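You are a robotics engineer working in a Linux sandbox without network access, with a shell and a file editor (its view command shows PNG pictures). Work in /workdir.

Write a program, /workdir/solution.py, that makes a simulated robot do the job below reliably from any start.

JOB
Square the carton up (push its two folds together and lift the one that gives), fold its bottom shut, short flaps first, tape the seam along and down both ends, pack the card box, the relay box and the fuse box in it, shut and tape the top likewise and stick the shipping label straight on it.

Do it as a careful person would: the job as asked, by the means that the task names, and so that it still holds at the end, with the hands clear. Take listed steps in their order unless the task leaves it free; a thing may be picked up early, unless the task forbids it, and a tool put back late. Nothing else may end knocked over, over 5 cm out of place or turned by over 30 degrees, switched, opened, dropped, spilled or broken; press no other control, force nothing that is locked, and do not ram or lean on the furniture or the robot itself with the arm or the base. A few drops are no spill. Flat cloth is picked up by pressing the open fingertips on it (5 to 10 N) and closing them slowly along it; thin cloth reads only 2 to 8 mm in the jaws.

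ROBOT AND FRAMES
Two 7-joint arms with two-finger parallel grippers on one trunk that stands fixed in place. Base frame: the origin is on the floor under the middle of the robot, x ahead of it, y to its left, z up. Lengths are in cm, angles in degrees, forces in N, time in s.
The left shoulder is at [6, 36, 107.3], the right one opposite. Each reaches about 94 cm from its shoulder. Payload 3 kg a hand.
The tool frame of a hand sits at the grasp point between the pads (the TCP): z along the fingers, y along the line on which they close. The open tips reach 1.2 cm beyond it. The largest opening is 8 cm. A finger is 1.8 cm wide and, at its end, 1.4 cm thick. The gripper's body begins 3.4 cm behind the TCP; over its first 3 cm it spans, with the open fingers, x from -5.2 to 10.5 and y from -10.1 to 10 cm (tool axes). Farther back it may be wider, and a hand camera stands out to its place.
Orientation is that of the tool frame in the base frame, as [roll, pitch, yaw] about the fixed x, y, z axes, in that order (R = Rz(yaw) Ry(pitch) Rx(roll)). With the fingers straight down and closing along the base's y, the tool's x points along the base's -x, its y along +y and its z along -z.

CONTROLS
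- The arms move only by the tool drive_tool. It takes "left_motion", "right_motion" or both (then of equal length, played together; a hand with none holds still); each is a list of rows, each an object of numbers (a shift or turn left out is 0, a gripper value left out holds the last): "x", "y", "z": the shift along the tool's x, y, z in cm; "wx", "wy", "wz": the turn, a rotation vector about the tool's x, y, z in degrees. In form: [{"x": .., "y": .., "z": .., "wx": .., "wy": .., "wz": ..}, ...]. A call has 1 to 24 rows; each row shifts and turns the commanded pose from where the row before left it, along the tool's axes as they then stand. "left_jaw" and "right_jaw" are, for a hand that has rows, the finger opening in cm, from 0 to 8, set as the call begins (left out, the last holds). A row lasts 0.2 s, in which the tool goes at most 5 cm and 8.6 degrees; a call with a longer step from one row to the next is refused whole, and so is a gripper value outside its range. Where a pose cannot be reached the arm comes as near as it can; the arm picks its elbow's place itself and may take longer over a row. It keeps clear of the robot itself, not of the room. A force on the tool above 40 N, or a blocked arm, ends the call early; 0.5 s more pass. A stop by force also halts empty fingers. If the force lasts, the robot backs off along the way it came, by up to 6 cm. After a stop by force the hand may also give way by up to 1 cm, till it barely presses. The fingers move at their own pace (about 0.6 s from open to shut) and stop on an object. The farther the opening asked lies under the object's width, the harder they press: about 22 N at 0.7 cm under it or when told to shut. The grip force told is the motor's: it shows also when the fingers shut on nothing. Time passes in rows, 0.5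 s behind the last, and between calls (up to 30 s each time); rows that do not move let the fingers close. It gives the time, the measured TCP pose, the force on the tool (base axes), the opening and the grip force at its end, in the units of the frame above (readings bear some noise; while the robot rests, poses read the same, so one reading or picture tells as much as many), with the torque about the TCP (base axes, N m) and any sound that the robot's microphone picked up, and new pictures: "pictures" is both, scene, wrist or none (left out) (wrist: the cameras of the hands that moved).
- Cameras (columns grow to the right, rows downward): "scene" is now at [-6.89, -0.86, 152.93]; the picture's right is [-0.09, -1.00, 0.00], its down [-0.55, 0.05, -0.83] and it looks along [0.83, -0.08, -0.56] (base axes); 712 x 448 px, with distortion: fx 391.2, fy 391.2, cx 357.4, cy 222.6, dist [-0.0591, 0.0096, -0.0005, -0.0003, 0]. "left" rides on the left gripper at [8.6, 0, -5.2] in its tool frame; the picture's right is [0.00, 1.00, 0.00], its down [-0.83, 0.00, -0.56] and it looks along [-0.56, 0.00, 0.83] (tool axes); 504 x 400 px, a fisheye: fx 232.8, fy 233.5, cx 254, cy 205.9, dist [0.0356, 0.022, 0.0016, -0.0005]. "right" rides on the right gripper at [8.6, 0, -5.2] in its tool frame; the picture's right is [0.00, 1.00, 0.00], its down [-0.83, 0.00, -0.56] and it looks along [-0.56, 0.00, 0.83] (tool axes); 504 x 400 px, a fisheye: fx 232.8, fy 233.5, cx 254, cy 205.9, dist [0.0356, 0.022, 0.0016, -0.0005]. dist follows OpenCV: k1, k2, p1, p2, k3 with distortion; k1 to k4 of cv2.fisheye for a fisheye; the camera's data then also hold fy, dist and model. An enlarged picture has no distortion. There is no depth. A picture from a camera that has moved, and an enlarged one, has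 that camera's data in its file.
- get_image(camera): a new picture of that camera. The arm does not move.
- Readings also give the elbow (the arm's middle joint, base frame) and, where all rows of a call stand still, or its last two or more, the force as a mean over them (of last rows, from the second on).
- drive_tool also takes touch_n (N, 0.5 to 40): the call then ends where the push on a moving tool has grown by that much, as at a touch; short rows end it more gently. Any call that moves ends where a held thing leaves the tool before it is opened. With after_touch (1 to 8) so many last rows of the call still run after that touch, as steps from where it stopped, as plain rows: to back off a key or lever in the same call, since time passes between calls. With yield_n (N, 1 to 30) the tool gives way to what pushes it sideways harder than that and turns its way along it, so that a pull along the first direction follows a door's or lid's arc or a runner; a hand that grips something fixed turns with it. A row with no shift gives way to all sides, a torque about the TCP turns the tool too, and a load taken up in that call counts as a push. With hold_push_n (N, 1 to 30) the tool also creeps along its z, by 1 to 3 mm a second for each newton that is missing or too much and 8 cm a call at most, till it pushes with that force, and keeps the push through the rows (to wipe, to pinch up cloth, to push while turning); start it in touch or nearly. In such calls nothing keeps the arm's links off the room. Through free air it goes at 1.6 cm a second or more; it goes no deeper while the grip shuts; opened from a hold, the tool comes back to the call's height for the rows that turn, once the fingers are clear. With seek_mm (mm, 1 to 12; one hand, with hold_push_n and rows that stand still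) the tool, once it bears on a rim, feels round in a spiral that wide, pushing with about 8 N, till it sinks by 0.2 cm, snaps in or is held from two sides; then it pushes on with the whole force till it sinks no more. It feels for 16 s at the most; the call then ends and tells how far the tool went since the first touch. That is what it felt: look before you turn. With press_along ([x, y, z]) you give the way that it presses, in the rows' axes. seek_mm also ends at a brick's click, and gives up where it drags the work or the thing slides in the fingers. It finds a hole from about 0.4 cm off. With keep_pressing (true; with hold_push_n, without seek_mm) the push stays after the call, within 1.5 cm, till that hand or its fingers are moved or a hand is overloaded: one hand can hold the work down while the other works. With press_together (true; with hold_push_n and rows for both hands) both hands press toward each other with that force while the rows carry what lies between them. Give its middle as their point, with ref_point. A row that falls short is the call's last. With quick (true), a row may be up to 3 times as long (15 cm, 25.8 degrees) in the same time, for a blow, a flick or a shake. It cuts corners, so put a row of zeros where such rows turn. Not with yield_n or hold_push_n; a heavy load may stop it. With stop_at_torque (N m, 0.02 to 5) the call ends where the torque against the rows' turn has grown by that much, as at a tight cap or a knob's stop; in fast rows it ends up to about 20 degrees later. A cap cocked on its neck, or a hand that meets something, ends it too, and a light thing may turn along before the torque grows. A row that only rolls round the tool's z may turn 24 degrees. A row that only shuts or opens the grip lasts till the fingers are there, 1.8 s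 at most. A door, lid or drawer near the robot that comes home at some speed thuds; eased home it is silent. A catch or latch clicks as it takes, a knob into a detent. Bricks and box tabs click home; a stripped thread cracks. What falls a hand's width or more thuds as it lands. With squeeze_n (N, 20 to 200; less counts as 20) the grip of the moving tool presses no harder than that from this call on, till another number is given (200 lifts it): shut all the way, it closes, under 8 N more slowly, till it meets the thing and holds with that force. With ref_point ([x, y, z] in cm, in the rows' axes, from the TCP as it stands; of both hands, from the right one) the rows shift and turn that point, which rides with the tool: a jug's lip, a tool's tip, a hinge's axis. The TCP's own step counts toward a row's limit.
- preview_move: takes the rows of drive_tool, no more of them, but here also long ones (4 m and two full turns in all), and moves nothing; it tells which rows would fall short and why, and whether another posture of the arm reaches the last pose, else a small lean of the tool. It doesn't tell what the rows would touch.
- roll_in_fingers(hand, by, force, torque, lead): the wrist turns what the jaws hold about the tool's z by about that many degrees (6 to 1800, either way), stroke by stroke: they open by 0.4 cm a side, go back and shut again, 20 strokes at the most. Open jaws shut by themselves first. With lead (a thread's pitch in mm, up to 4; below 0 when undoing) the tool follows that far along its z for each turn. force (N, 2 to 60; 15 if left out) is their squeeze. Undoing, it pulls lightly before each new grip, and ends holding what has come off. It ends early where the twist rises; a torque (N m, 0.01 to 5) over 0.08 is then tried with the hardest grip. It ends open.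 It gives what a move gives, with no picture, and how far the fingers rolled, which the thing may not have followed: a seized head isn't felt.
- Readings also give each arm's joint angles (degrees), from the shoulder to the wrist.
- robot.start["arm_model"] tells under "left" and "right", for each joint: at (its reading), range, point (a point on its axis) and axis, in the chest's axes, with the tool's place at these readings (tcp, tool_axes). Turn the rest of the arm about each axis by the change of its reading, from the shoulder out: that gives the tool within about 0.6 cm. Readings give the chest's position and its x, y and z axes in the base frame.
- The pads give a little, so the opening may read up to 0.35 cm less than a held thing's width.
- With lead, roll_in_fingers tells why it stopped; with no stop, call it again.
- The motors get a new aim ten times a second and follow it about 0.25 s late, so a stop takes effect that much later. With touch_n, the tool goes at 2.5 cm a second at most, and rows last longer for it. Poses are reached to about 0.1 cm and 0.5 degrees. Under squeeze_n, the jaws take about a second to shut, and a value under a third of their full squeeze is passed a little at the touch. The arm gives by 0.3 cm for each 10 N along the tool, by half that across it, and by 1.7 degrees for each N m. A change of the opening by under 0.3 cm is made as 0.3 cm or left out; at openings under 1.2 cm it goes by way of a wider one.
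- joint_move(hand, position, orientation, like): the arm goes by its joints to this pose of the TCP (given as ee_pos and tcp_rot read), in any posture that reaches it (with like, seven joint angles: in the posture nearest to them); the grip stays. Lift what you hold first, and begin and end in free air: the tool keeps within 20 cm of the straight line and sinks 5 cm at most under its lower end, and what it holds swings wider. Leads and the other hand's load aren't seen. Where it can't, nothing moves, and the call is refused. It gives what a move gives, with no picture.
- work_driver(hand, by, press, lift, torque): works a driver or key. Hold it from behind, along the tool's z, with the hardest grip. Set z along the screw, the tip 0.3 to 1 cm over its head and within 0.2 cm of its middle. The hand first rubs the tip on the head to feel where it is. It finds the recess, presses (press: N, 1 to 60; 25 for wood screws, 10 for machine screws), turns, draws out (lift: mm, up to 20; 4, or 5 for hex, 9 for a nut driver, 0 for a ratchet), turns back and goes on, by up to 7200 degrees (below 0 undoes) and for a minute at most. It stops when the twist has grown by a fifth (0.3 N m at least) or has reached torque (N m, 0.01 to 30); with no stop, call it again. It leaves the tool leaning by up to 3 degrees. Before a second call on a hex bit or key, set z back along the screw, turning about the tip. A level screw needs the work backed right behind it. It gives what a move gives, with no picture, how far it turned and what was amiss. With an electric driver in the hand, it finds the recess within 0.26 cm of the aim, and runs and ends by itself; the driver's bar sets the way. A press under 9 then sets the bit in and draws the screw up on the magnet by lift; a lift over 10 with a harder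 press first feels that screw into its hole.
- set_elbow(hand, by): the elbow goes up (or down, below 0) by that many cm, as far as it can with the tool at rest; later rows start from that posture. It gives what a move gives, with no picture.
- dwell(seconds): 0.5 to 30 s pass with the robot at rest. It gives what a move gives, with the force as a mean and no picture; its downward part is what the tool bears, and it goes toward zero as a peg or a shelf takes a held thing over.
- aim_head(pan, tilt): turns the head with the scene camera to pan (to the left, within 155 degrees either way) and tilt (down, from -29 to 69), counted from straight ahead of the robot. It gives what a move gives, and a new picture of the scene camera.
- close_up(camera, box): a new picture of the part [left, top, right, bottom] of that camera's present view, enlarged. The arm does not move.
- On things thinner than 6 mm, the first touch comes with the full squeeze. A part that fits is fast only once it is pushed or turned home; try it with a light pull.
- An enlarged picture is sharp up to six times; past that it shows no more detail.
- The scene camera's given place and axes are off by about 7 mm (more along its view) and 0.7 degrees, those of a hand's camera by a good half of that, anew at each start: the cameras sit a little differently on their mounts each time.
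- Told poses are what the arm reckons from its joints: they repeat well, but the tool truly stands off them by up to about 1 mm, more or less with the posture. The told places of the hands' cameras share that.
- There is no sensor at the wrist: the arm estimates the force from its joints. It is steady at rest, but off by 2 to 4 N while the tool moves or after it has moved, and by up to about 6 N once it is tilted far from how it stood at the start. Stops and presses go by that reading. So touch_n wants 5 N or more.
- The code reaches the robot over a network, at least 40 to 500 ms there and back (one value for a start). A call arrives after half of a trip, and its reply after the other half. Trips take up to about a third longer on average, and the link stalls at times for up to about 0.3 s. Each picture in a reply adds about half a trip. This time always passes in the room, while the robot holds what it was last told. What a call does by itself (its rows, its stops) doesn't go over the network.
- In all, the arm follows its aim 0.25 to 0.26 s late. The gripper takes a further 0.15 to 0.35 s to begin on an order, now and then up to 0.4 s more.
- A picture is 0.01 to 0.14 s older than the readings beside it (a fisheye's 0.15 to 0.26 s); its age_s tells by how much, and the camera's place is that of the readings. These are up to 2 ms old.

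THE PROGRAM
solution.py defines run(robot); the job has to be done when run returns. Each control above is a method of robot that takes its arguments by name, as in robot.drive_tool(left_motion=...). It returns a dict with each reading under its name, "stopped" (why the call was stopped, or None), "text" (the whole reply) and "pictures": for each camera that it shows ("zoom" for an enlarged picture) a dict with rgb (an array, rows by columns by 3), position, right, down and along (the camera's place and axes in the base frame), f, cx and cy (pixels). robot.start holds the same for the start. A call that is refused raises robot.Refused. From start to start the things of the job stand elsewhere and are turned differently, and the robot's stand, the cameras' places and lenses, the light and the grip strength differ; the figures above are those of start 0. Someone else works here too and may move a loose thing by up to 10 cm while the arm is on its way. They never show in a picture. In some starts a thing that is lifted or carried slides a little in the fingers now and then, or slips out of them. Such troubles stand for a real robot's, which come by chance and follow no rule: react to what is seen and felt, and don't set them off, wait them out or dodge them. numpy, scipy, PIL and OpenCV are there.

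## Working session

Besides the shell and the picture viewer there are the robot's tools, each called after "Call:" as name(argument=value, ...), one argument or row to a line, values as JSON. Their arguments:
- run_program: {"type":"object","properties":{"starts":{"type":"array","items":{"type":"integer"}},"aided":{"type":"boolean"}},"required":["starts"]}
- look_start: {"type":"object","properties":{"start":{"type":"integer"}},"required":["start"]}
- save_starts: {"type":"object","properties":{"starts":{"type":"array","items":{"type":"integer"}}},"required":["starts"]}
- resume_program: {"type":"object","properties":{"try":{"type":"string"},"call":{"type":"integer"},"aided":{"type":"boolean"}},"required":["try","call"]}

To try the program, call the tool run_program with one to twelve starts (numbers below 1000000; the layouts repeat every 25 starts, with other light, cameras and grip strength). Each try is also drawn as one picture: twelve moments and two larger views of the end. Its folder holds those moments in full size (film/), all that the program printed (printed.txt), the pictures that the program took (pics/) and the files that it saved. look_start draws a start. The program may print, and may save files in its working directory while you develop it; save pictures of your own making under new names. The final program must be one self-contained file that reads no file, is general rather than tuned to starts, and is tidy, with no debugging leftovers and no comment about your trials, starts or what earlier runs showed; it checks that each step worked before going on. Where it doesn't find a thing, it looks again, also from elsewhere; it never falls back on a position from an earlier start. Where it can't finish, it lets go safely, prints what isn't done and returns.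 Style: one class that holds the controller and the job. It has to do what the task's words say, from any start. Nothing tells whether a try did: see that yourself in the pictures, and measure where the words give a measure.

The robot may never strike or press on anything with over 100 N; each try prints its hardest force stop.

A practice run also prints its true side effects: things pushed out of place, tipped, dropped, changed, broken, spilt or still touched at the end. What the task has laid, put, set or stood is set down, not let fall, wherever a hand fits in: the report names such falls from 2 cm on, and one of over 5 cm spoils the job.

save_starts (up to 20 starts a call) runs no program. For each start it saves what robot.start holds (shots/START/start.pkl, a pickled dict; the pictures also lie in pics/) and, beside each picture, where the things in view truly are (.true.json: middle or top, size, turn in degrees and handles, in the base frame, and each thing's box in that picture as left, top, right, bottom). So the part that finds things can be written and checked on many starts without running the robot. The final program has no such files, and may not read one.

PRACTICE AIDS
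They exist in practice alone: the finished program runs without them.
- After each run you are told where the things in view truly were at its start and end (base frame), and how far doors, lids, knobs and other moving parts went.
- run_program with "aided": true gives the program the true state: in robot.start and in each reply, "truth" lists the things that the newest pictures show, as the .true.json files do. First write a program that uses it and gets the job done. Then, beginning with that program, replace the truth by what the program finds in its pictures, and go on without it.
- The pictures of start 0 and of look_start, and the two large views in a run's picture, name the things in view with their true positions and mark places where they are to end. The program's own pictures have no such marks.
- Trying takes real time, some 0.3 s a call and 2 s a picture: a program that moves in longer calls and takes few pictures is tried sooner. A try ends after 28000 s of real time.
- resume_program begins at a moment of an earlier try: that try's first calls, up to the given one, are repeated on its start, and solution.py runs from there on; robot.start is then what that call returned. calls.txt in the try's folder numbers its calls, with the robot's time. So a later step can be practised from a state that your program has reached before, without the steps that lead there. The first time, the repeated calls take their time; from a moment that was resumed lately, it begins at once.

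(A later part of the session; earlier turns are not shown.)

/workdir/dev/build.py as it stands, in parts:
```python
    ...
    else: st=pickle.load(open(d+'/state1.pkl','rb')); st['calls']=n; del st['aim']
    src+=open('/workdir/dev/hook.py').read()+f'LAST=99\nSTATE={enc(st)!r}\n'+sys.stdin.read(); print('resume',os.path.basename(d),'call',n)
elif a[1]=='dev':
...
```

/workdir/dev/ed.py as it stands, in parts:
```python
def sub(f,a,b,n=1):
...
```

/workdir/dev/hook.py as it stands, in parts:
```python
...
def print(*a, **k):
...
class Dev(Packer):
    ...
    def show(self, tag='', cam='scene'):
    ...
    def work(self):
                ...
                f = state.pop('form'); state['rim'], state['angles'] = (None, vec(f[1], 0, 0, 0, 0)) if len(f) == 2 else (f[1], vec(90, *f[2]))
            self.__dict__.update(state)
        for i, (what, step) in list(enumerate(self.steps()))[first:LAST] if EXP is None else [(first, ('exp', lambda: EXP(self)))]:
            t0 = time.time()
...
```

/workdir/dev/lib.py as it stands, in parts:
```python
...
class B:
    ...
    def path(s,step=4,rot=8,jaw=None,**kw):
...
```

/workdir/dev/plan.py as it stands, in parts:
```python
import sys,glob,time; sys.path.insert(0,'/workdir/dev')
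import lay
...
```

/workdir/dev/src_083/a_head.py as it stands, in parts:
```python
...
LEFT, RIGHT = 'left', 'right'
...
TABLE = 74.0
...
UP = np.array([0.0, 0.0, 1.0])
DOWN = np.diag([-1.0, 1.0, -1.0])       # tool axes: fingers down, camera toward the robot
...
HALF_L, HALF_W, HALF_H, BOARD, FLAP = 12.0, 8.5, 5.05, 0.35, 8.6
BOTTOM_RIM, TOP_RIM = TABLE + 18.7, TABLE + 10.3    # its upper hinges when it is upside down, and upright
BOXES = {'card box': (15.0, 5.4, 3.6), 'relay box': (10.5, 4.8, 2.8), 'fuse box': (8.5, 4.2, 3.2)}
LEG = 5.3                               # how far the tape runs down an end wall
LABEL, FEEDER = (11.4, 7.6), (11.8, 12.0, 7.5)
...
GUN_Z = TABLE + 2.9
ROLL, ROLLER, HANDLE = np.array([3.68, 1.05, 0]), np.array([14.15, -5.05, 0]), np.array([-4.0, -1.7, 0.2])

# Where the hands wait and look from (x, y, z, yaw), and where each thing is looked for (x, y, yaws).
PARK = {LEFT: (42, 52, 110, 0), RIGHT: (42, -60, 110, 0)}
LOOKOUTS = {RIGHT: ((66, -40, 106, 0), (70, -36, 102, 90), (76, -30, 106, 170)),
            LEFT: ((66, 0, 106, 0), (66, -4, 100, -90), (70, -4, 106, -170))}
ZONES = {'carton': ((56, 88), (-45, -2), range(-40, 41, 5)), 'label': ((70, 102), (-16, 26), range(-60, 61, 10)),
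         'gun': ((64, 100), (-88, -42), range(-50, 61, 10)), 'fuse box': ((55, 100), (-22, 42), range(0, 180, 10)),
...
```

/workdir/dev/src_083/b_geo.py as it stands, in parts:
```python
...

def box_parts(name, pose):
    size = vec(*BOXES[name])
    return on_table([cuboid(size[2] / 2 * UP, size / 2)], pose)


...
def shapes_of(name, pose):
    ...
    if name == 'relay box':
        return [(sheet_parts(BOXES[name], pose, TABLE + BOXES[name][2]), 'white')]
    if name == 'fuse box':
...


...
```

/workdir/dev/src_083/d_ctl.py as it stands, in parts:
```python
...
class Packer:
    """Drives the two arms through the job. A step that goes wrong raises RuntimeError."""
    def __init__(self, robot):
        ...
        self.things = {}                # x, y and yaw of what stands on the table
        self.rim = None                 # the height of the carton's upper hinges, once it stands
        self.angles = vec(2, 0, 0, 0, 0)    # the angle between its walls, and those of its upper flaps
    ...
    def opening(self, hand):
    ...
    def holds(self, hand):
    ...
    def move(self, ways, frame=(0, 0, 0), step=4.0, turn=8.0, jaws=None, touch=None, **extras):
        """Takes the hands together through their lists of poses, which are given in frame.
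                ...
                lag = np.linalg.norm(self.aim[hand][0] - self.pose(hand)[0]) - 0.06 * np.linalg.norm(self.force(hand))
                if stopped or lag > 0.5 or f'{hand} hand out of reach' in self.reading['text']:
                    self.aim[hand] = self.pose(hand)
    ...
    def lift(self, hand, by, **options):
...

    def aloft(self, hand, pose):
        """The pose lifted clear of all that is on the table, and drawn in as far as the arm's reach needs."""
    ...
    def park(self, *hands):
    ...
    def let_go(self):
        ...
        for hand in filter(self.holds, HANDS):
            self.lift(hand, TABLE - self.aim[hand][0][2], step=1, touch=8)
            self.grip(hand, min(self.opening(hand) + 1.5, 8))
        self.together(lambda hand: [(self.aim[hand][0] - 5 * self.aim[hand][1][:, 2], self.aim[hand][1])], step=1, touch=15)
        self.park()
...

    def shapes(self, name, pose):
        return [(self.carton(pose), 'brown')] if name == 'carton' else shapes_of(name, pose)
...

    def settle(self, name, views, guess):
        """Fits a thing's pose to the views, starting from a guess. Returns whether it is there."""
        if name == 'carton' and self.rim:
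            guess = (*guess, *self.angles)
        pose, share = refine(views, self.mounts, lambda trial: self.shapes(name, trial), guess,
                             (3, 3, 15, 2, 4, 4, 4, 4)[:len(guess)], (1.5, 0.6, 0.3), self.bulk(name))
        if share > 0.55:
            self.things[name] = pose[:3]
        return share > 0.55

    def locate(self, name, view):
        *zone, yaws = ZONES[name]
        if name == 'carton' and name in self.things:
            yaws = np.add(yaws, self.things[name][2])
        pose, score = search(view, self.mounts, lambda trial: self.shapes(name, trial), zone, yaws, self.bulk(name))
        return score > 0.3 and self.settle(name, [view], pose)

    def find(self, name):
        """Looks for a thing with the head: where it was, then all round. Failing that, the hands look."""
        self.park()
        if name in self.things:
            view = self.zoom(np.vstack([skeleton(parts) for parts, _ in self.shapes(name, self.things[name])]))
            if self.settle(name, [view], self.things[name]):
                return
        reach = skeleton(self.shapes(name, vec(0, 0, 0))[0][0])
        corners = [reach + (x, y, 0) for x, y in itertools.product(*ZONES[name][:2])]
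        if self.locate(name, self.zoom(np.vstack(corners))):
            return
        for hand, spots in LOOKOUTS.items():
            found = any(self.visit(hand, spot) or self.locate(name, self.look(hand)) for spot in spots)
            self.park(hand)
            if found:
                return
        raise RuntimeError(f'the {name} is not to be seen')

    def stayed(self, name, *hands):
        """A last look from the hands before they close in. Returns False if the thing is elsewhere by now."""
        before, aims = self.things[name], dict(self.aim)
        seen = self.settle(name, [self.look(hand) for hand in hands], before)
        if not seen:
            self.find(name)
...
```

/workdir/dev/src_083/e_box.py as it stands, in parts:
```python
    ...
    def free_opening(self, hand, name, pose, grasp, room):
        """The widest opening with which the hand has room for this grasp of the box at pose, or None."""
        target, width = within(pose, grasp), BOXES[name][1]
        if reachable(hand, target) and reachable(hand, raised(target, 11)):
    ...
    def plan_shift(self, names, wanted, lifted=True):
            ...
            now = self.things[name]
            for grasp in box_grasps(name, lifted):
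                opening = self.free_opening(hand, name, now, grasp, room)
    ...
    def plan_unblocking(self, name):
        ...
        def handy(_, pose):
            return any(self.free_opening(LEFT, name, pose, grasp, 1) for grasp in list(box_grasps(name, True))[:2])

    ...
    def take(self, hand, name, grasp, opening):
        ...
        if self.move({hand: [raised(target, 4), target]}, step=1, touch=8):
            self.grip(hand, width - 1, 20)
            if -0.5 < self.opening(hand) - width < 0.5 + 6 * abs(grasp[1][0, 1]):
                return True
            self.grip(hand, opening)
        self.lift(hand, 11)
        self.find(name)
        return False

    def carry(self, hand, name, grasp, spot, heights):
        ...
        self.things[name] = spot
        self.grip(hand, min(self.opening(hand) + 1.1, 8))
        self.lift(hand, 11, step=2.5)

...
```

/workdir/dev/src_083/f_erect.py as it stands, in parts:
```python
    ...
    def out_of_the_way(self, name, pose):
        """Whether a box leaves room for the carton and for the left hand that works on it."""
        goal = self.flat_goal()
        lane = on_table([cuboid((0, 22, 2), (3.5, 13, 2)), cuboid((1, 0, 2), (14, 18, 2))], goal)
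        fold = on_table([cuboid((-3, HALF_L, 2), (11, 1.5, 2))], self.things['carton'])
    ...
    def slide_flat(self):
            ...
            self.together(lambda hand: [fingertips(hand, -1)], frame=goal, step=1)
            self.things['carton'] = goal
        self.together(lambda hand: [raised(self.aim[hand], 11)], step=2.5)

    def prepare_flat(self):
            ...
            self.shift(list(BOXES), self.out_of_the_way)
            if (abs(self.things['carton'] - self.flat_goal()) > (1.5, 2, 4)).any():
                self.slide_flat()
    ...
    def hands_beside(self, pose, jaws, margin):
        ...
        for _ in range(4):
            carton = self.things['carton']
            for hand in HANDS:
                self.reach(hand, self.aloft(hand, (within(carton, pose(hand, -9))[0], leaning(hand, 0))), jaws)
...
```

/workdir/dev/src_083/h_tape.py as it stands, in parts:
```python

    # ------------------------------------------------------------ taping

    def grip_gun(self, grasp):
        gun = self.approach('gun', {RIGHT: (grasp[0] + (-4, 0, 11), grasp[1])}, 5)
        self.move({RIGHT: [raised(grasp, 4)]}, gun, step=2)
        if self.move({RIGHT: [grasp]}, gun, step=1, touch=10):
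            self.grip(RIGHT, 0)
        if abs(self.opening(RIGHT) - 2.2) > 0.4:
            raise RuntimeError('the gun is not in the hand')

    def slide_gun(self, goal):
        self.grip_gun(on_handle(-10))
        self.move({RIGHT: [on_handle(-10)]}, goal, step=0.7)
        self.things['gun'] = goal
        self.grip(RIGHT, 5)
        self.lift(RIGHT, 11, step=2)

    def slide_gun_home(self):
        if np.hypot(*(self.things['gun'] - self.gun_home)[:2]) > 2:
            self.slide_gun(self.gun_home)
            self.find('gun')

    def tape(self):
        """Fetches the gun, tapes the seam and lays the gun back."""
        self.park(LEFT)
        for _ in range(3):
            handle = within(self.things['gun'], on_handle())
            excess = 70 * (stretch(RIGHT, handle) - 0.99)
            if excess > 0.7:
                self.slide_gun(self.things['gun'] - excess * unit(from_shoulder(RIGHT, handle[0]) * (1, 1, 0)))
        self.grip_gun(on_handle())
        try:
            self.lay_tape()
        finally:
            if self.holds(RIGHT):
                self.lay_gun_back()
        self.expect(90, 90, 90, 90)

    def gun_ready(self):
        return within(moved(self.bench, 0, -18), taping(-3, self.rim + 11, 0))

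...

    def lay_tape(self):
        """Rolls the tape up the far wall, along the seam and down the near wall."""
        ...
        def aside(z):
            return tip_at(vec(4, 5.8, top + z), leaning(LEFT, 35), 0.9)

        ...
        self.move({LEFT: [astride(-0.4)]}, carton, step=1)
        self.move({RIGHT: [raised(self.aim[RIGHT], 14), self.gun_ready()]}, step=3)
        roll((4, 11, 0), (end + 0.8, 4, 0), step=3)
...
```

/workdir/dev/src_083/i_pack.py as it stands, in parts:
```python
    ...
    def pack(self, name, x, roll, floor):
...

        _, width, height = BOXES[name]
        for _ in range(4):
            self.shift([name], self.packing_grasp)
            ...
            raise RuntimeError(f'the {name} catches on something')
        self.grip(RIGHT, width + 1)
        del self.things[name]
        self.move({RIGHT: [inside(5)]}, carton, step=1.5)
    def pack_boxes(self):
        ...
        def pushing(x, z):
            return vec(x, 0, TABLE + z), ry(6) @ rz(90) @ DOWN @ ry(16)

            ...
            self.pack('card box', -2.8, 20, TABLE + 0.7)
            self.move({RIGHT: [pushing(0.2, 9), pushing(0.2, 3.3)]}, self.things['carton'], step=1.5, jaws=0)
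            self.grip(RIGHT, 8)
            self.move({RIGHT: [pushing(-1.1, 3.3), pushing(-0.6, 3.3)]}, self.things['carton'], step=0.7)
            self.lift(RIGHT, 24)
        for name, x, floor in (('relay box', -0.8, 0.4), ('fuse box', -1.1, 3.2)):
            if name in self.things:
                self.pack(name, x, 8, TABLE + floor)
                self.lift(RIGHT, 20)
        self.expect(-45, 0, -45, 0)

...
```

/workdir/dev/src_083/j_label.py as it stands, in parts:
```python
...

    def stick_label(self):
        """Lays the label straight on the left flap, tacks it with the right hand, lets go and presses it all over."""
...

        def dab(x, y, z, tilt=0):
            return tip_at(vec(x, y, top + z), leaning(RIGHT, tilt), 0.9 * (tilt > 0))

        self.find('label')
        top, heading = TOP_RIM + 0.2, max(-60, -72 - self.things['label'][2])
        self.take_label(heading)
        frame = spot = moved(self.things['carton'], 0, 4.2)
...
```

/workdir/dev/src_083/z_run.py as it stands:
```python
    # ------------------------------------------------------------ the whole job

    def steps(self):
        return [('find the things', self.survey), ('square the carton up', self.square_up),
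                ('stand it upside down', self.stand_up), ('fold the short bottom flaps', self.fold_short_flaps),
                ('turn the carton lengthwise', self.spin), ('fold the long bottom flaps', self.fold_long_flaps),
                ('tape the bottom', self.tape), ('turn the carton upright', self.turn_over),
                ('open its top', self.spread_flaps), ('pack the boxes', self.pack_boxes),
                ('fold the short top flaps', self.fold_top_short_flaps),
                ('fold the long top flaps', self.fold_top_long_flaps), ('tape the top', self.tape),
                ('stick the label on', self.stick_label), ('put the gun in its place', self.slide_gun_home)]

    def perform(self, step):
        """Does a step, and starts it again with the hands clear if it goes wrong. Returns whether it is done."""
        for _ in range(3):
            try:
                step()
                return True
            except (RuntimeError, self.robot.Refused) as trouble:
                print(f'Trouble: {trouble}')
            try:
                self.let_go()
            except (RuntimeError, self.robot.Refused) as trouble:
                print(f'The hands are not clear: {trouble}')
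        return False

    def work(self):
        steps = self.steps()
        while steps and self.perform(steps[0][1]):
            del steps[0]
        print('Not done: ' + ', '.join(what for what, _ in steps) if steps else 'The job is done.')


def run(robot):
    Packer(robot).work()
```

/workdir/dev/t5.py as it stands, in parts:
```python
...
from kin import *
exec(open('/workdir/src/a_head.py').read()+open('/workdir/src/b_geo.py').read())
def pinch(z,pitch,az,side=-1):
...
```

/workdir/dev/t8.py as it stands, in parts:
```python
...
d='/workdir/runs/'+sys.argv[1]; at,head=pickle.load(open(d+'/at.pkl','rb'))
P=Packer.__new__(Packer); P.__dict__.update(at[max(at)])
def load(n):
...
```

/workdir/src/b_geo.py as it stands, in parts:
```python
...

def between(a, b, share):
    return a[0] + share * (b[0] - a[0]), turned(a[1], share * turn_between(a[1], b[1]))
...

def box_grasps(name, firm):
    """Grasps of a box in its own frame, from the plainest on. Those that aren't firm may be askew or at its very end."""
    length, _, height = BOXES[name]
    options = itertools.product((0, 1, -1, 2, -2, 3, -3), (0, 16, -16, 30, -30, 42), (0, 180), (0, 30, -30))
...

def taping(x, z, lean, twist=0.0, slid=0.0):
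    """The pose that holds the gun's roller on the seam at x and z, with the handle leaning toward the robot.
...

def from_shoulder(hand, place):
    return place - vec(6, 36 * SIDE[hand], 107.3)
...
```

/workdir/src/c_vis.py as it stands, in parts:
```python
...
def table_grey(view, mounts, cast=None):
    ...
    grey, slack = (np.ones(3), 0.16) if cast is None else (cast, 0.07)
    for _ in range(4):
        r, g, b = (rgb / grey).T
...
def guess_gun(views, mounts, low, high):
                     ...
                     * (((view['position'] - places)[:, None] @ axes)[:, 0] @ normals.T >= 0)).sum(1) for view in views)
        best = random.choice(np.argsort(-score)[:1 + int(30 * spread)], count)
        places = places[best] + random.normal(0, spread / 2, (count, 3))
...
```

```bash
cd /workdir && python3 - <<'E'
import sys; sys.path.insert(0,'dev')
from ed import sub
# ---- constants
sub('src/a_head.py','''# Where the hands wait and look from''','''RACK = (66, -64)                        # free table, where a fallen gun is laid out again
HANDOVER = (43, 4, 98)                  # free air, where the hands turn it over between them

# Where the hands wait and look from''')
sub('src/a_head.py','''ZONES = {''','''GUN_LOOKOUTS = ((60, -52, 106, 0), (72, -66, 106, 90), (77, -52, 106, 170))
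ZONES = {''')
sub('src/a_head.py',"LEG = 5.3 ","COLOURS = {'carton': 'brown', 'card box': 'black', 'relay box': 'white', 'fuse box': 'yellow'}\nLEG = 5.3 ")
# ---- geometry
sub('src/b_geo.py','''def box_grasps(name, firm):''','''def box_grasps(size, firm):''')
sub('src/b_geo.py','''length, _, height = BOXES[name]''','''length, _, height = size''')
sub('src/b_geo.py','''def taping(''','''def handle_grasp(along, pitch, flip, side):
    """A grasp in the gun's own axes, from so far round the handle; with flip, the camera is toward the roller."""
    return vec(along, HANDLE[1], 0) + rx(side) @ (HANDLE * UP), rx(side) @ ry(-pitch) @ rz(flip) @ DOWN


def taping(''')
sub('src/c_vis.py','''        best = random.choice(np.argsort(-score)''','''        score -= 100 * (points[..., 2].min(1) < TABLE - 0.5 - spread)
        best = random.choice(np.argsort(-score)''')
# ---- controller
f='src/d_ctl.py'
sub(f,'''        self.rim = None ''','''        self.rolled = dict.fromkeys(BOXES, 0)   # how far each box has rolled about its length
        self.load = None                # what has been taken up and not yet put down
        self.rim = None ''')
sub(f,'''                if stopped or lag > 0.5 or f'{hand} hand out of reach' in self.reading['text']:''','''                if stopped or lag > 3 or f'{hand} hand out of reach' in self.reading['text']:''')
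sub(f,'''    def aloft(self''','''    def clasp(self, hand, name, width, force=200, slack=0.5):
        """Closes the hand. Returns whether it holds a thing of that width."""
        self.grip(hand, width - 1 if force < 200 else 0, force)
        self.load = name
        return -0.5 < self.opening(hand) - width < slack

    def release(self, hand, wider):
        if not self.holds(hand):
            raise RuntimeError(f'the {self.load} is no longer in the hand')
        self.grip(hand, min(self.opening(hand) + wider, 8))
        self.load = None

    def aloft(self''')
sub(f,'''            self.lift(hand, TABLE - self.aim[hand][0][2], step=1, touch=8)
''','''            if self.aim[hand][0][0] < self.front:
                self.move({hand: [self.aloft(hand, (vec(RACK[0], y, 110), self.aim[hand][1]))
                                  for y in (self.aim[hand][0][1], 15 if hand == LEFT else RACK[1])]}, step=2)
            self.lift(hand, TABLE - self.aim[hand][0][2], step=1, touch=8)
''')
s=open('/workdir/'+f).read()
a=s.index('    def shapes(self'); b=s.index('    def settle(')
s=s[:a]+'''    def size(self, name):
        return abs(rx(self.rolled[name])) @ BOXES[name]

    def solid(self, name, pose):
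        """All parts of a thing that lies at the pose."""
        if name in BOXES:
            return on_table([cuboid(self.size(name)[2] / 2 * UP, self.size(name) / 2)], pose)
        if name == 'gun':
            return np.vstack(gun_parts(vec(*pose[:2], GUN_Z), rz(pose[2])))
        return self.carton(pose) if name == 'carton' else feeder_parts(pose)

    def shapes(self, name, pose):
        """The parts by which a thing is recognised, each with its colour."""
        if name == 'gun':
            return [(np.vstack(gun_parts(vec(*pose[:2], GUN_Z), rz(pose[2]))[:3:2]), 'red')]
        if name == 'label':
            return [(sheet_parts(LABEL, pose, TABLE + FEEDER[2]), 'white')]
        if name == 'relay box':
            return [(sheet_parts(self.size(name), pose, TABLE + self.size(name)[2]), 'white')]
        shapes = [(self.solid(name, pose), COLOURS[name])]
        if name == 'card box' and not self.rolled[name]:
            shapes.append((sheet_parts((3.7, 3.2), moved(pose, 5), TABLE + BOXES[name][2]), 'white'))
        return shapes

    def bulk(self, *but):
        """The parts of everything on the table but the named things."""
        return np.vstack([np.zeros((0, 3, 4)), *(self.solid(*thing) for thing in self.things.items() if thing[0] not in but)])

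'''+s[b:]
a=s.index('    def settle('); b=s.index('    def stayed(')
s=s[:a]+'''    def settle(self, name, views, guess):
        """Fits a thing's pose to the views, starting from a guess. Returns how well it fits, or 0 if it isn't there."""
        if name == 'carton' and self.rim:
            guess = (*guess, *self.angles)
        pose, share = refine(views, self.mounts, lambda trial: self.shapes(name, trial), guess,
                             (3, 3, 15, 2, 4, 4, 4, 4)[:len(guess)], (1.5, 0.6, 0.3), self.bulk(name))
        if share < 0.55:
            return 0
        self.things[name] = pose[:3]
        return share

    def locate(self, name, view):
        """Searches a view for a thing. A box that has slipped may lie on any side."""
        def match(roll):
            self.rolled[name] = roll
            pose, score = search(view, self.mounts, lambda trial: self.shapes(name, trial), zone, yaws, self.bulk(name))
            return score > 0.3 and self.settle(name, [view], pose)

        *zone, yaws = ZONES[name]
        if name == 'carton' and name in self.things:
            yaws = np.add(yaws, self.things[name][2])
        return match(max((0, 90, 180), key=match) if name == self.load else self.rolled.get(name))

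    def find(self, name):
        """Looks for a thing with the head: where it was, then all round. Failing that, the hands look."""
        self.park()
        if name in self.things and name != self.load:
            view = self.zoom(np.vstack([skeleton(parts) for parts, _ in self.shapes(name, self.things[name])]))
            if self.settle(name, [view], self.things[name]):
                return
        reach = skeleton(self.shapes(name, vec(0, 0, 0))[0][0])
        corners = [reach + (x, y, 0) for x, y in itertools.product(*ZONES[name][:2])]
        if self.locate(name, self.zoom(np.vstack(corners))):
            return
        for hand, spots in LOOKOUTS.items():
            found = any(self.visit(hand, spot) or self.locate(name, self.look(hand)) for spot in spots)
            self.park(hand)
            if found:
                return
        raise RuntimeError(f'the {name} is not to be seen')

'''+s[b:]
open('/workdir/'+f,'w').write(s)
# ---- boxes
f='src/e_box.py'
sub(f,'box_parts(','self.solid(',0)
sub(f,'BOXES[name][1]','self.size(name)[1]',0)
sub(f,'vec(*BOXES[name])','self.size(name)')
sub(f,'box_grasps(name, lifted)','box_grasps(self.size(name), lifted)')
sub(f,'''            return any(self.free_opening(LEFT, name, pose, grasp, 1) for grasp in list(box_grasps(name, True))[:2])''','''            plain = itertools.islice(box_grasps(self.size(name), True), 2)
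            return any(self.free_opening(LEFT, name, pose, grasp, 1) for grasp in plain)''')
sub(f,'''            self.grip(hand, width - 1, 20)
            if -0.5 < self.opening(hand) - width < 0.5 + 6 * abs(grasp[1][0, 1]):
                return True
            self.grip(hand, opening)
        self.lift(hand, 11)
        self.find(name)
''','''            if self.clasp(hand, name, width, 20, 0.5 + 6 * abs(grasp[1][0, 1])):
                return True
            self.grip(hand, opening)
        self.lift(hand, 11)
        self.find(name)
        self.load = None
''')
sub(f,'''        self.grip(hand, min(self.opening(hand) + 1.1, 8))
''','''        self.release(hand, 1.1)
''')
f='src/f_erect.py'
sub(f,'box_parts(','self.solid(',0)
sub(f,'''        goal = self.flat_goal()
        offset = max(''','''        # The carton creeps a little in the clamp, so the hands go on that much farther.
        goal = moved(self.flat_goal(), np.clip(self.flat_goal()[0] - self.things['carton'][0], -1.2, 1.2))
        offset = max(''')
sub(f,'self.things[\'carton\'] = goal\n','self.things[\'carton\'] = self.flat_goal()\n')
sub(f,'> (1.5, 2, 4)','> (2.2, 2, 4)')
f='src/i_pack.py'
sub(f,'BOXES[name][2]','self.size(name)[2]')
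sub(f,'_, width, height = BOXES[name]\n        for _ in range(4):','for _ in range(4):')
sub(f,'''        carton = self.things['carton']
        self.move({RIGHT: [raised(self.aim[RIGHT], 24)''','''        carton, (_, width, height) = self.things['carton'], self.size(name)
        self.move({RIGHT: [raised(self.aim[RIGHT], 24)''')
sub(f,'''        self.grip(RIGHT, width + 1)
''','''        self.release(RIGHT, 1.1)
''')
sub(f,'ry(6) @ rz(90)','ry(4) @ rz(90)')
sub(f,'''[pushing(0.2, 9), pushing(0.2, 3.3)]}, self.things['carton'], step=1.5, jaws=0)''','''[pushing(0.9, 9), pushing(0.9, 3.5)]}, self.things['carton'], step=1.5, jaws=0)''')
sub(f,'[pushing(-1.1, 3.3), pushing(-0.6, 3.3)]','[pushing(-1.1, 3.5), pushing(-0.6, 3.5)]')
sub(f,'''        for name, x, floor in (('relay box', -0.8, 0.4), ('fuse box', -1.1, 3.2)):
            if name in self.things:
                self.pack(name, x, 8, TABLE + floor)
                self.lift(RIGHT, 20)
''','''        floor = TABLE + 0.4
        for name, x in (('relay box', -0.8), ('fuse box', -1.1)):
            if name in self.things:
                self.pack(name, x, 8, floor)
                self.lift(RIGHT, 20)
            floor += self.size(name)[2]
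''')
E
grep -n "box_parts\|shapes_of\|red_gun" src/*.py; cat dev/plan.py | head -50
```

```text
import sys,glob,time; sys.path.insert(0,'/workdir/dev')
import lay
exec(''.join(open(f).read() for f in sorted(glob.glob('/workdir/src/*.py'))))
np.set_printoptions(precision=0,suppress=True,linewidth=200)
def world(s,left=None):
    T=lay.truth(s); o={n:vec(*T[n]['centre'][:2],T[n]['yaw']) for n in BOXES if n in T}
    t=T['carton inside']; o['carton']=vec(*(vec(*t['top'])+4.45*rz(t['yaw'])[:,1])[:2],t['yaw']+90)
    t=T['shipping label']; o['label']=vec(*t['centre'][:2],t['yaw']+90)
    P=Packer.__new__(Packer); P.things=o; P.rim=None; P.angles=vec(2,0,0,0,0); P.front=59.9 if s==16 else 54.75; f=np.clip(P.front-54.7,0,1.5); P.bench=vec(67.5+f,-20,-6-2.7*f)
    P.left_edge=[38,33,38,38,38,38,38,43,28,28,43,38,38,33,38,33,33,33,33,28,38,38,38,28,38][s]-.3; return P
def sim(P):
    P.log=[]
    def take(hand,name,grasp,opening): P.log.append('%s(%.0f p%.0f o%.1f)'%(hand[0].upper()+name[:2],grasp[0][0],math.degrees(math.asin(grasp[1][2,0])),opening)); return True
    def carry(hand,name,grasp,spot,hs): P.log.append(('>%s' if len(hs)>1 else 'DRAG%s')%spot); P.things[name]=spot
    P.take,P.carry,P.stayed=take,carry,lambda *a:True; P.park=P.stayed
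if __name__=='__main__':
  for s in map(int,sys.argv[1:]) if sys.argv[1:] else range(25):
    P=world(s); sim(P); t0=time.time()
    try:
        P.shift(list(BOXES),P.out_of_the_way); P.log.append('||')
        P.things['carton'],P.rim,P.angles=P.bench,TOP_RIM,vec(90,-45,0,-45,0)
        for n in BOXES:
            if n in P.things: P.shift([n],P.packing_grasp); del P.things[n]
        r='ok'
    except RuntimeError as e: r='FAIL'
    print(s,r,'%.1fs'%(time.time()-t0),' '.join(P.log))
def plot(P,tag='',k=5):
    m=np.full((46*k,62*k,3),255,np.uint8); px=lambda p:np.int32(np.stack([(45-p[...,1])*k,(98-p[...,0])*k],-1))
    cv2.polylines(m,[px(np.array([[100,P.left_edge],[P.front,P.left_edge],[P.front,-50]]))],0,(150,150,150))
    cube=np.array([(*c,1) for c in itertools.product((-1,1),repeat=3)]).T
    for n,col in (('carton',(30,90,160)),('label',(0,160,0)),('card box',(0,0,0)),('relay box',(200,100,0)),('fuse box',(0,190,220))):
        if n in P.things:
            for part in P.bulk(*[o for o in P.things if o!=n]): cv2.polylines(m,[cv2.convexHull(px((part@cube).T))],1,col,1)
    cv2.putText(m,tag,(2,12),0,.45,(0,0,0),1); m[-1]=0; m[:,-1]=0; return m
```

```bash
cd /workdir && cat > dev/t9.py <<'E'
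import sys,glob,json,pickle,re
from PIL import Image
exec(''.join(open('/workdir/src/'+f).read() for f in ('a_head.py','b_geo.py','c_vis.py','d_ctl.py')))
np.set_printoptions(precision=0,suppress=True,linewidth=250)
for s in (2,3,4,5,6,7,9,10,11,12,17):
    d=f'/workdir/runs/083_start{s}'; at,head=pickle.load(open(d+'/at.pkl','rb'))
    zs=sorted(glob.glob(d+'/pics/*_zoom.png')); idx=[i for i in sorted(at)]
    calls=[l.split() for l in open(d+'/calls.txt')]; zc=[int(c[0]) for c in calls if c[-1]=='close_up']
    for st in (6,7,12,13):
        try: S=pickle.load(open(f'{d}/state{st}.pkl','rb'))
        except: continue
        if st in (6,12) and s>4: continue
        P=Packer.__new__(Packer); P.__dict__.update(S); f=zs[max(i for i,c in enumerate(zc) if c<=S['calls'])]
        k=json.load(open(f[:-3]+'json')); k={a:(np.array(b) if isinstance(b,list) else b) for a,b in k.items()}; k['rgb']=np.array(Image.open(f).convert('RGB')); v=P.view(k,'scene')
        c=P.things['carton']; top=P.rim+.2
        st_=[(x,top) for x in np.arange(11.5,-12,-2.3)]+[(-12.35,top-z) for z in (1,2.5,4,5,6)]
        pts=np.array([[within(c,(vec(x,y,z),DOWN))[0] for x,z in st_] for y in (-5,-1,1,5)])
        r,g,b=np.moveaxis(colours_at(v,P.mounts,pts),-1,0); w=(r-b)/(r+b+.15); red=(r-g)/(r+g+.15)
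        base=np.nanmedian(red[[0,3]]); print(s,st,'board %.2f'%base, np.int32(100*(red[1:3].min(0)-base)), np.int32(100*(w[1:3].min(0)-np.nanmedian(w[[0,3]]))))
E
python3 dev/t9.py
```

```text
2 6 board 0.08 [-2  0  0  0  3  0  0  0  0  0  0  0  0  0  0  0] [-7  0  0 -1  4 -3 -1  0  0  0  0  0  2  2  2  1]
2 7 board 0.09 [9 8 9 8 9 8 9 8 9 9 8 8 8 8 8 7] [23 23 23 23 23 23 23 23 22 22 22 22 22 23 24 19]
2 12 board 0.08 [-2  0  0  0  5  0 -2  0  0  0  0  0  0  0  8  8] [-7  0  0 -1  2 -6 -1 -1  0  0  0  1  2  2 24 24]
2 13 board 0.09 [9 9 9 9 9 9 9 9 9 9 8 8 8 9 9 9] [24 25 25 25 25 24 24 24 24 23 22 21 23 23 23 24]
3 6 board 0.09 [-8  0  0  0  1 -2 -3  0  0  0  0  0  0  0  0  0] [-20   0   0   0   5  -5  -7  -1   0   0   0   0   1   2   2   2]
3 7 board 0.08 [8 9 9 8 8 9 8 9 8 8 8 9 9 9 9 6] [22 24 24 23 23 23 22 23 23 22 22 25 25 24 25 18]
3 12 board 0.09 [-3  0  0  0  4 -7  0  0  0  0  0  0  0  0  8  9] [ -9   0   0   0   1 -17   0   0   0   0   0   0   2   1  24  24]
3 13 board 0.08 [9 9 9 9 9 9 9 9 9 8 8 8 9 9 9 9] [25 25 24 25 25 23 23 23 23 22 21 23 24 24 24 24]
4 6 board 0.08 [-6  0  0  0 -1 -1 -1  0  0  0  0  0  0  0  0  0] [-16   0   0   0  -2  -1  -2   0   0   0   0   0   2   2   2   2]
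4 7 board 0.08 [8 9 8 8 8 8 8 8 8 8 8 8 9 8 9 6] [21 23 22 21 22 21 22 22 20 20 20 22 22 21 23 15]
4 12 board 0.08 [-1  0  0  0  1  0  0  0  0  0  0  0  0  0  8  8] [-6  0  0  0  1 -5 -5  0  0  1  0  1  1  2 24 23]
4 13 board 0.08 [9 8 9 9 8 9 9 8 8 9 8 9 8 9 9 8] [24 23 24 24 23 23 23 22 22 23 21 23 22 23 23 23]
5 7 board 0.08 [9 9 9 9 9 9 9 9 9 9 9 9 9 9 9 6] [24 24 24 24 24 24 24 23 24 23 22 24 24 24 24 15]
6 7 board 0.08 [8 8 8 8 8 8 8 8 8 8 8 9 9 9 9 6] [24 24 24 24 24 24 23 23 23 23 22 24 24 23 23 14]
6 13 board 0.08 [8 8 8 8 8 8 8 8 8 8 8 9 9 9 9 9] [25 24 24 24 24 23 24 23 23 23 22 25 24 25 26 26]
7 7 board 0.08 [8 9 9 9 9 9 9 8 8 8 8 8 8 8 8 6] [23 23 24 23 23 23 22 22 22 22 22 21 20 21 22 16]
7 13 board 0.08 [9 9 9 9 9 9 9 9 9 8 8 8 9 9 9 9] [26 25 25 24 24 23 24 23 23 22 22 22 23 24 24 24]
9 7 board 0.08 [9 9 9 8 9 9 9 8 9 8 8 8 8 9 9 7] [23 24 24 23 24 23 23 23 22 22 22 23 23 23 23 18]
9 13 board 0.08 [9 9 9 9 9 9 9 9 9 9 9 9 9 9 9 9] [26 25 25 25 25 24 23 23 23 23 22 24 25 25 25 24]
10 7 board 0.08 [9 8 8 8 9 8 8 8 8 7 8 8 8 8 8 5] [23 24 23 24 23 22 21 21 22 20 21 21 22 22 21 13]
10 13 board 0.08 [9 9 9 9 9 8 9 9 9 9 8 8 8 9 8 8] [26 25 24 25 25 23 24 23 22 23 21 22 23 24 23 22]
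11 7 board 0.08 [9 9 9 8 8 8 9 8 8 8 9 9 9 9 9 6] [23 23 23 22 23 22 22 22 22 22 21 23 21 22 23 14]
11 13 board 0.08 [9 9 9 8 9 8 8 8 8 8 8 9 9 9 9 9] [25 25 25 25 25 24 23 23 23 22 23 25 24 24 24 24]
12 7 board 0.08 [9 9 9 9 8 9 8 9 9 9 9 9 9 9 9 7] [23 25 24 24 24 24 23 23 23 23 23 25 25 24 25 19]
12 13 board 0.08 [9 9 9 9 9 9 9 9 9 9 9 8 8 8 9 9] [26 26 26 25 25 25 24 24 24 24 23 22 22 22 22 22]
17 7 board 0.08 [9 9 9 9 9 9 9 8 9 8 9 9 9 9 9 6] [24 23 24 24 23 23 23 22 23 22 22 23 24 23 24 16]
17 13 board 0.08 [9 9 9 9 9 9 8 8 8 8 8 9 9 9 9 9] [25 25 25 24 24 23 23 23 23 23 22 23 24 24 23 23]
```

```bash
cd /workdir && python3 - <<'E'
import sys; sys.path.insert(0,'dev')
from ed import sub
f='src/d_ctl.py'
sub(f,"self.rolled = dict.fromkeys(BOXES, 0)   # how far each box","self.rolled = dict.fromkeys(ZONES, 0)   # how far each thing")
sub(f,"self.rolled.get(name))","self.rolled[name])")
sub(f,'''                self.move({hand: [self.aloft(hand, (vec(RACK[0], y, 110), self.aim[hand][1]))
                                  for y in (self.aim[hand][0][1], 15 if hand == LEFT else RACK[1])]}, step=2)
''','''                (x, _, z), axes = self.aim[hand]
                y = 15 if hand == LEFT else RACK[1]
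                self.move({hand: [(vec(x, y, max(z, 98) + 5), axes), (vec(RACK[0], y, max(z, 98) + 5), axes)]}, step=2)
''')
sub(f,'''[(self.aim[hand][0] - 5 * self.aim[hand][1][:, 2], self.aim[hand][1])]''','''[backed(self.aim[hand], 5)]''')
sub('src/b_geo.py','''def between(''','''def backed(pose, by):
    return pose[0] - by * pose[1][:, 2], pose[1]


def between(''')
s=open('src/h_tape.py').read()
tail=s[s.index('    def lay_tape(self):'):]
open('src/h_gun.py','w').write('''
    # ------------------------------------------------------------ handling the gun

    def close_on_gun(self, hand, grasp, side=0):
        """Goes the last bit to a grasp of the handle and closes the hand."""
        if not (self.move({hand: [grasp]}, step=1, touch=10) and self.clasp(hand, 'gun', 2.2 + 0.8 * abs(sin(side)))):
            self.grip(hand, 6)
            raise RuntimeError('the gun is not in the hand')

    def grip_gun(self, grasp):
        gun = self.approach('gun', {RIGHT: (grasp[0] + (-4, 0, 11), grasp[1])}, 5)
        self.move({RIGHT: [raised(grasp, 4)]}, gun, step=2)
        self.close_on_gun(RIGHT, within(gun, grasp))

    def slide_gun(self, goal):
        self.grip_gun(on_handle(-10))
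        self.move({RIGHT: [on_handle(-10)]}, goal, step=0.7, turn=3)
        self.things['gun'] = goal
        self.release(RIGHT, 3)
        self.lift(RIGHT, 11, step=2)

    def slide_gun_home(self):
        self.find('gun')
        if (abs(self.things['gun'] - self.gun_home) > (1.5, 1.5, 10)).any():
            self.slide_gun(self.gun_home)
            self.find('gun')

    def spot_gun(self):
        """The place and axes of the gun, however it lies."""
        def shapes(trial):
            return list(zip(gun_parts(place + trial[:3], turned(axes, trial[3:])), ('red', 'orange')))

        low, high = vec(self.front - 3, -88, TABLE), vec(100, -15, TABLE + 24)
        self.park()
        views = [self.zoom(list(itertools.product(*zip(low, high))))]
        views += [self.visit(RIGHT, spot) or self.look(RIGHT) for spot in GUN_LOOKOUTS]
        place, axes = guess_gun(views, self.mounts, low, high)
        hidden = np.vstack([self.bulk('gun'), gun_parts(place, axes)[3][1:]])
        fit, share = refine(views, self.mounts, shapes, np.zeros(6), (1, 1, 1, 15, 8, 8), (2, 1.2, 0.6, 0.3), hidden)
        if share < 0.6:
            raise RuntimeError('the gun is not to be seen')
        return place + fit[:3], turned(axes, fit[3:])

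    def plan_gun_grasp(self, place, axes):
        """The handiest grasp of the gun as it lies, and the numbers that make it up."""
        def grasp(option):
            point, tool = handle_grasp(*option)
            return place + axes @ point, axes @ tool

        def cost(option):
            along, _, flip, side = option
            return 100 * grasp(option)[1][2, 2] - 4 * along + 10 * bool(side) + 30 * (bool(side) != bool(flip))

        others = np.vstack([self.bulk('gun'), [cuboid((80, -30, TABLE - 2), (40, 70, 2))]])
        for option in sorted(itertools.product((-5.5, -8, -11), (19, 0), (0, 180), (0, 90, 180, -90)), key=cost):
            way = [backed(grasp(option), by) for by in (0, 5, 10)]
            if (way[0][1][2, 2] < -0.55 and all(reachable(RIGHT, pose) for pose in way)
                    and min(gap(hand_parts(pose, 5), others) for pose in way) > 0.3
                    and gap(hand_parts(way[0], 5), np.vstack(gun_parts(place, axes))) > 0.1):
                return way[0], option
        raise RuntimeError('there is no way to pick the gun up')

    def turn_gun_over(self, along, side):
        """Lets the left hand hold the gun by the handle's end and turn it, and takes it again from its right side."""
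        def end(turn, up=0):
            return hanging[0] + (14.2 + along + up) * UP, rz((70 if side > 0 else -110) - turn) @ DOWN

        start = self.aim[RIGHT]
        corner, hanging = (vec(HANDOVER[0], -52, HANDOVER[2]), start[1]), (vec(*HANDOVER), rz(-20) @ rx(90) @ start[1])
        self.reach(LEFT, end(0, 9), 6)
        self.move({RIGHT: [corner, hanging]}, step=2.5, turn=6)
        self.close_on_gun(LEFT, end(0), side)
        self.grip(RIGHT, 6)
        self.move({RIGHT: [backed(hanging, 12)]}, step=1.5)
        self.move({LEFT: [end(side / 2), end(side)]}, turn=5)
        self.close_on_gun(RIGHT, hanging)
        self.grip(LEFT, 6)
        self.lift(LEFT, 9, step=2)
        self.move({RIGHT: [corner, start]}, step=2.5, turn=6)

    def retrieve_gun(self):
        """Picks the fallen gun up and lays it out the right way up, in stages if the wrist needs them."""
        def level(yaw, z):
            return vec(*RACK, z), rz(yaw) @ handle_grasp(along, pitch, flip, 0)[1]

        for _ in range(5):
            place, axes = self.spot_gun()
            if axes[2, 2] > 0.97 and axes[0, 0] > 0.85 and place[0] > self.front + 10 and place[1] < -55:
                self.things['gun'] = vec(*place[:2], math.degrees(math.asin(axes[1, 0])))
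                return
            grasp, (along, pitch, flip, side) = self.plan_gun_grasp(place, axes)
            self.reach(RIGHT, backed(grasp, 10), 5)
            self.close_on_gun(RIGHT, grasp, side)
            yaw, z = -90 * bool(side or flip), grasp[0][2] + 15
            self.move({RIGHT: [raised(grasp, 15), (vec(*RACK, z), grasp[1]), level(30 - flip, z), level(yaw, z)]},
                      step=2.5, turn=6)
            if side and flip and along > -6:
                self.turn_gun_over(along, side)
            self.move({RIGHT: [level(yaw, GUN_Z)]}, step=1, touch=8)
            self.grip(RIGHT, 5)
            self.lift(RIGHT, 11, step=2)
        raise RuntimeError('the gun does not come to lie right')
''')
head='''
    # ------------------------------------------------------------ taping

    def sealed(self):
        """Whether tape shows on both sides of the seam, all along the top and down the near wall."""
        way = [(x, 0.2) for x in np.linspace(11, -11.5, 10)] + [(-HALF_L - BOARD, z) for z in (-1, -2.3, -3.6)]
        points = np.array([[within(self.things['carton'], (vec(x, y, self.rim + z), DOWN))[0] for x, z in way]
                           for y in (-5, -0.8, 0.8, 5)])
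        r, _, b = np.moveaxis(colours_at(self.zoom(points.reshape(-1, 3)), self.mounts, points), -1, 0)
        warmth = (r - b) / (r + b + 0.15)
        return (warmth[1:3] > np.median(warmth[::3]) + 0.11).all()

    def tape(self):
        """Fetches the gun, tapes the seam and lays the gun back."""
        self.park()
        if not self.sealed():
            self.find('gun')
            for _ in range(3):
                handle = within(self.things['gun'], on_handle())
                excess = 70 * (stretch(RIGHT, handle) - 0.99)
                if excess > 0.7:
                    self.slide_gun(self.things['gun'] - excess * unit(from_shoulder(RIGHT, handle[0]) * (1, 1, 0)))
            self.grip_gun(on_handle())
            try:
                self.lay_tape()
            finally:
                if self.holds(RIGHT):
                    self.lay_gun_back()
        self.expect(90, 90, 90, 90)
        if not self.sealed():
            raise RuntimeError('the tape does not cover the seam')

    def lay_gun_back(self):
        """Draws the gun off the carton sideways, which parts the tape, and lays it where it was."""
        (place, axes), gun, bench = self.aim[RIGHT], self.things['gun'], rz(self.bench[2])
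        if place[1] > self.bench[1] - 12:
            off = vec(math.copysign(2.5, place[0] - self.bench[0]), 0, 1)
            self.move({RIGHT: [(place + bench @ off, axes), (place + bench @ (off + (0, -17, 3)), axes)]}, step=1.5)
        self.move({RIGHT: [raised(on_handle(), 10), raised(on_handle(), 3)]}, gun, step=3, turn=6)
        self.move({RIGHT: [on_handle()]}, gun, step=0.7, touch=10)
        self.release(RIGHT, 3)
        self.lift(RIGHT, 11, step=2)

'''
tail=tail.replace("[raised(self.aim[RIGHT], 14), self.gun_ready()]}","[raised(self.aim[RIGHT], 14), within(moved(carton, 0, -18), taping(-3, top + 11, 0))]}")
tail=tail.replace("tip_at(vec(4, 5.8, top + z)","tip_at(vec(min(71 - carton[0], 4), 5.8, top + z)")
open('src/h_tape.py','w').write(head+tail)
# label
f='src/j_label.py'
s=open(f).read(); s=s[:s.index('    def stick_label')]+'''    def lay_label(self):
        """Lays the label straight on the left flap, tacks it with the right hand and lets go."""
        def pinch(z, back=0.0):
            return pinching(heading, TOP_RIM + 0.2 + z, 24, back)

        label, heading = self.things['label'], max(-60, -72 - self.things['label'][2])
        frame = spot = moved(self.things['carton'], 0, 4.2)
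        if self.opening(LEFT) > 0.5 or self.settle('label', [self.zoom(skeleton(feeder_parts(label)))], label):
            self.take_label(heading)
            self.move({LEFT: [pinch(10)]}, frame, step=2.5)
        else:
            self.reach(LEFT, within(frame, pinch(10)))
        for tries_left in (3, 2, 1, 0):
            self.move({LEFT: [pinch(6), pinch(2.5)]}, frame, step=1)
            error = self.label_error(spot, 10)
            if (abs(error) < (0.8, 0.3, 1.2)).all() or not tries_left:
                break
            self.lift(LEFT, 3.5, step=1)
            frame = moved(frame, *-error)
        self.reach(RIGHT, within(spot, dab(4.2, -2.5, 5, 25)), 0)
        self.press({RIGHT: -UP}, lambda _, depth: dab(4.2, -2.5, 0.8 - depth, 25), spot, 8, 2)
        self.move({LEFT: [pinch(2.8)] * 3}, frame, jaws=1.3)
        self.move({LEFT: [pinch(2.8, 4)]}, frame, step=0.6)

    def press_label(self):
        """Presses the label down all over, and checks that it lies straight."""
        spot = moved(self.things['carton'], 0, 4.2)
        self.park(LEFT)
        self.reach(RIGHT, within(spot, dab(1.6, -2.7, 3)), 5)
        for x, y in itertools.product((1.6, -1.6), (-2.7, 0, 2.7)):
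            self.move({RIGHT: [raised(self.aim[RIGHT], 1.2), within(spot, dab(x, y, 1))]}, step=2)
            self.move({RIGHT: [dab(x, y, -1)]}, spot, step=0.25, touch=12)
        self.find('carton')
        if (abs(self.label_error(moved(self.things['carton'], 0, 4.2), 0)) > (3, 1, 5)).any():
            raise RuntimeError('the label is not straight')
'''
open(f,'w').write(s)
sub('src/b_geo.py','''def from_shoulder(''','''def dab(x, y, z, tilt=0):
    """The right hand's fingertips z over the shut top, in a frame on the floor."""
    return tip_at(vec(x, y, TOP_RIM + 0.2 + z), leaning(RIGHT, tilt), 0.9 * (tilt > 0))


def from_shoulder(''')
open('src/z_run.py','w').write('''
    # ------------------------------------------------------------ the whole job

    def steps(self):
        return [('find the things', self.survey), ('square the carton up', self.square_up),
                ('stand it upside down', self.stand_up), ('fold the short bottom flaps', self.fold_short_flaps),
                ('turn the carton lengthwise', self.spin), ('fold the long bottom flaps', self.fold_long_flaps),
                ('tape the bottom', self.tape), ('turn the carton upright', self.turn_over),
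                ('open its top', self.spread_flaps), ('pack the boxes', self.pack_boxes),
                ('fold the short top flaps', self.fold_top_short_flaps),
                ('fold the long top flaps', self.fold_top_long_flaps), ('tape the top', self.tape),
                ('lay the label on', self.lay_label), ('press it down', self.press_label),
                ('put the gun in its place', self.slide_gun_home)]

    def retrieve(self):
        """Looks for what has left the hands in some unknown way."""
        if self.load == 'gun':
            self.retrieve_gun()
        else:
            self.find(self.load)
        self.load = None

    def attempt(self, action):
        """Returns whether the action went well. If it did not, the hands are taken clear."""
        try:
            action()
            return True
        except (RuntimeError, self.robot.Refused) as trouble:
            print(f'Trouble: {trouble}')
        try:
            self.let_go()
        except (RuntimeError, self.robot.Refused) as trouble:
            print(f'The hands are not clear: {trouble}')
        return False

    def perform(self, step):
        """Does a step, and begins it again if it goes wrong. Returns whether it is done."""
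        for _ in range(4):
            if self.attempt(step):
                return True
            if self.load and not self.attempt(self.retrieve):
                self.attempt(self.retrieve)
        return False

    def work(self):
        steps = self.steps()
        while steps and self.perform(steps[0][1]):
            del steps[0]
        print('Not done: ' + ', '.join(what for what, _ in steps) if steps else 'The job is done.')


def run(robot):
    Packer(robot).work()
''')
sub('dev/hook.py',"            self.__dict__.update(state)\n","            self.__dict__.update(state); self.things = dict(self.things)\n")
sub('dev/plan.py',"P.rim=None;","P.rim=None; P.rolled=dict.fromkeys(ZONES,0);")
sub('dev/t8.py',"P.__dict__.update(at[max(at)])","P.rolled=dict.fromkeys(ZONES,0); P.__dict__.update(at[max(at)])")
E
python3 dev/build.py exp 083_start5 450 <<'E'
def EXP(self):
    self.load = 'gun'
    self.let_go()
    self.retrieve()
    self.slide_gun_home()
    self.show()
E
```

```text
resume 083_start5 call 450
1707 lines
```

Call:
resume_program(
  try="083_start5",
  call=450,
  aided=true,
)

```text
start 5: the program ran to its end; ended at 957 s after 21 calls; force stops 0; side effects: none; picture: runs/087_start5/film.png
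truly, at the start (base frame, cm): card box middle [66.8, 21.0, 75.8], turned -10.0 degrees; carton inside top [68.2, -12.3, 82.8], turned -107.0 degrees; relay box middle [70.1, 12.0, 75.4], turned 1.0 degrees; fuse box middle [92.4, 18.1, 75.6], turned -4.0 degrees; shipping label middle [89.2, 6.0, 81.5], turned -98.0 degrees; carton back wall middle [67.5, -29.9, 75.2], turned to 178.0 degrees (shut 90.0, open 0.0); carton back bottom flap middle [58.5, -27.2, 75.2], turned to 0.0 degrees (shut 90.0, open 0.0); carton right bottom flap middle [57.9, -30.6, 74.5], turned to -0.0 degrees (shut 90.0, open 0.0); carton back top flap middle [76.5, -32.6, 75.2], turned to 0.0 degrees (shut 90.0, open 0.0); carton front bottom flap middle [63.4, -10.9, 74.2], turned to 0.0 degrees (shut 90.0, open 0.0); carton left wall middle [73.4, -10.3, 74.9], turned to 2.0 degrees (shut 90.0, open 0.0); carton left bottom flap middle [64.8, -7.7, 74.9], turned to 0.0 degrees (shut 90.0, open 0.0); carton front top flap middle [81.4, -16.4, 74.2], turned to 0.0 degrees (shut 90.0, open 0.0); carton left top flap middle [82.0, -12.9, 74.9], turned to 0.0 degrees (shut 90.0, open 0.0); red tape gun middle [76.7, -56.0, 76.9], turned 9.0 degrees
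truly, at the end (base frame, cm): carton middle [69.2, -11.4, 79.2], turned -7.0 degrees; shipping label middle [89.2, 6.0, 81.5], turned -98.0 degrees
truly, parts that move: carton back wall turns from 90 (shut) to 0 (open) degrees: 178 at the start, 91.6 to 178 on the way, 91.6 at the end; carton back bottom flap turns from 90 (shut) to 0 (open) degrees: 0 at the start, 0 to 0 on the way, 0 at the end; carton right bottom flap turns from 90 (shut) to 0 (open) degrees: -0 at the start, -0 to -0 on the way, -0 at the end; carton back top flap turns from 90 (shut) to 0 (open) degrees: 0 at the start, 0 to 90.2 on the way, 90.1 at the end; carton front bottom flap turns from 90 (shut) to 0 (open) degrees: 0 at the start, 0 to 90 on the way, 90 at the end; carton left wall turns from 90 (shut) to 0 (open) degrees: 2 at the start, 2 to 88.4 on the way, 88.4 at the end; carton left bottom flap turns from 90 (shut) to 0 (open) degrees: 0 at the start, 0 to 0 on the way, 0 at the end; carton front top flap turns from 90 (shut) to 0 (open) degrees: 0 at the start, 0 to 90.3 on the way, 90.2 at the end
   at trouble bw=92 fb=90 lw=88 rw=88 ft=90 bt=90 lt=90
  #452 lift:622<let_go:707 stopped in row 5 (right hand): the force on the tool changed by as much as was asked; the commanded pose now l
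   fit spot_gun s+r+r+r [  0.5   0.1  -0.3 -19.1  -1.3  -0.4] 0.89 
   fit gun s [ 76.6 -55.9   8. ] 0.97 err [-0.1  0.1 -0. ]
 [ 42.  52. 110.] F[-2. -0. -0.] | [ 42. -60. 110.] F[ 0.  1. -1.]  [69.2, -11.4, 79.2] -7.0
== 0 exp: call 471 t 956 real 31 
end at stage 1
```

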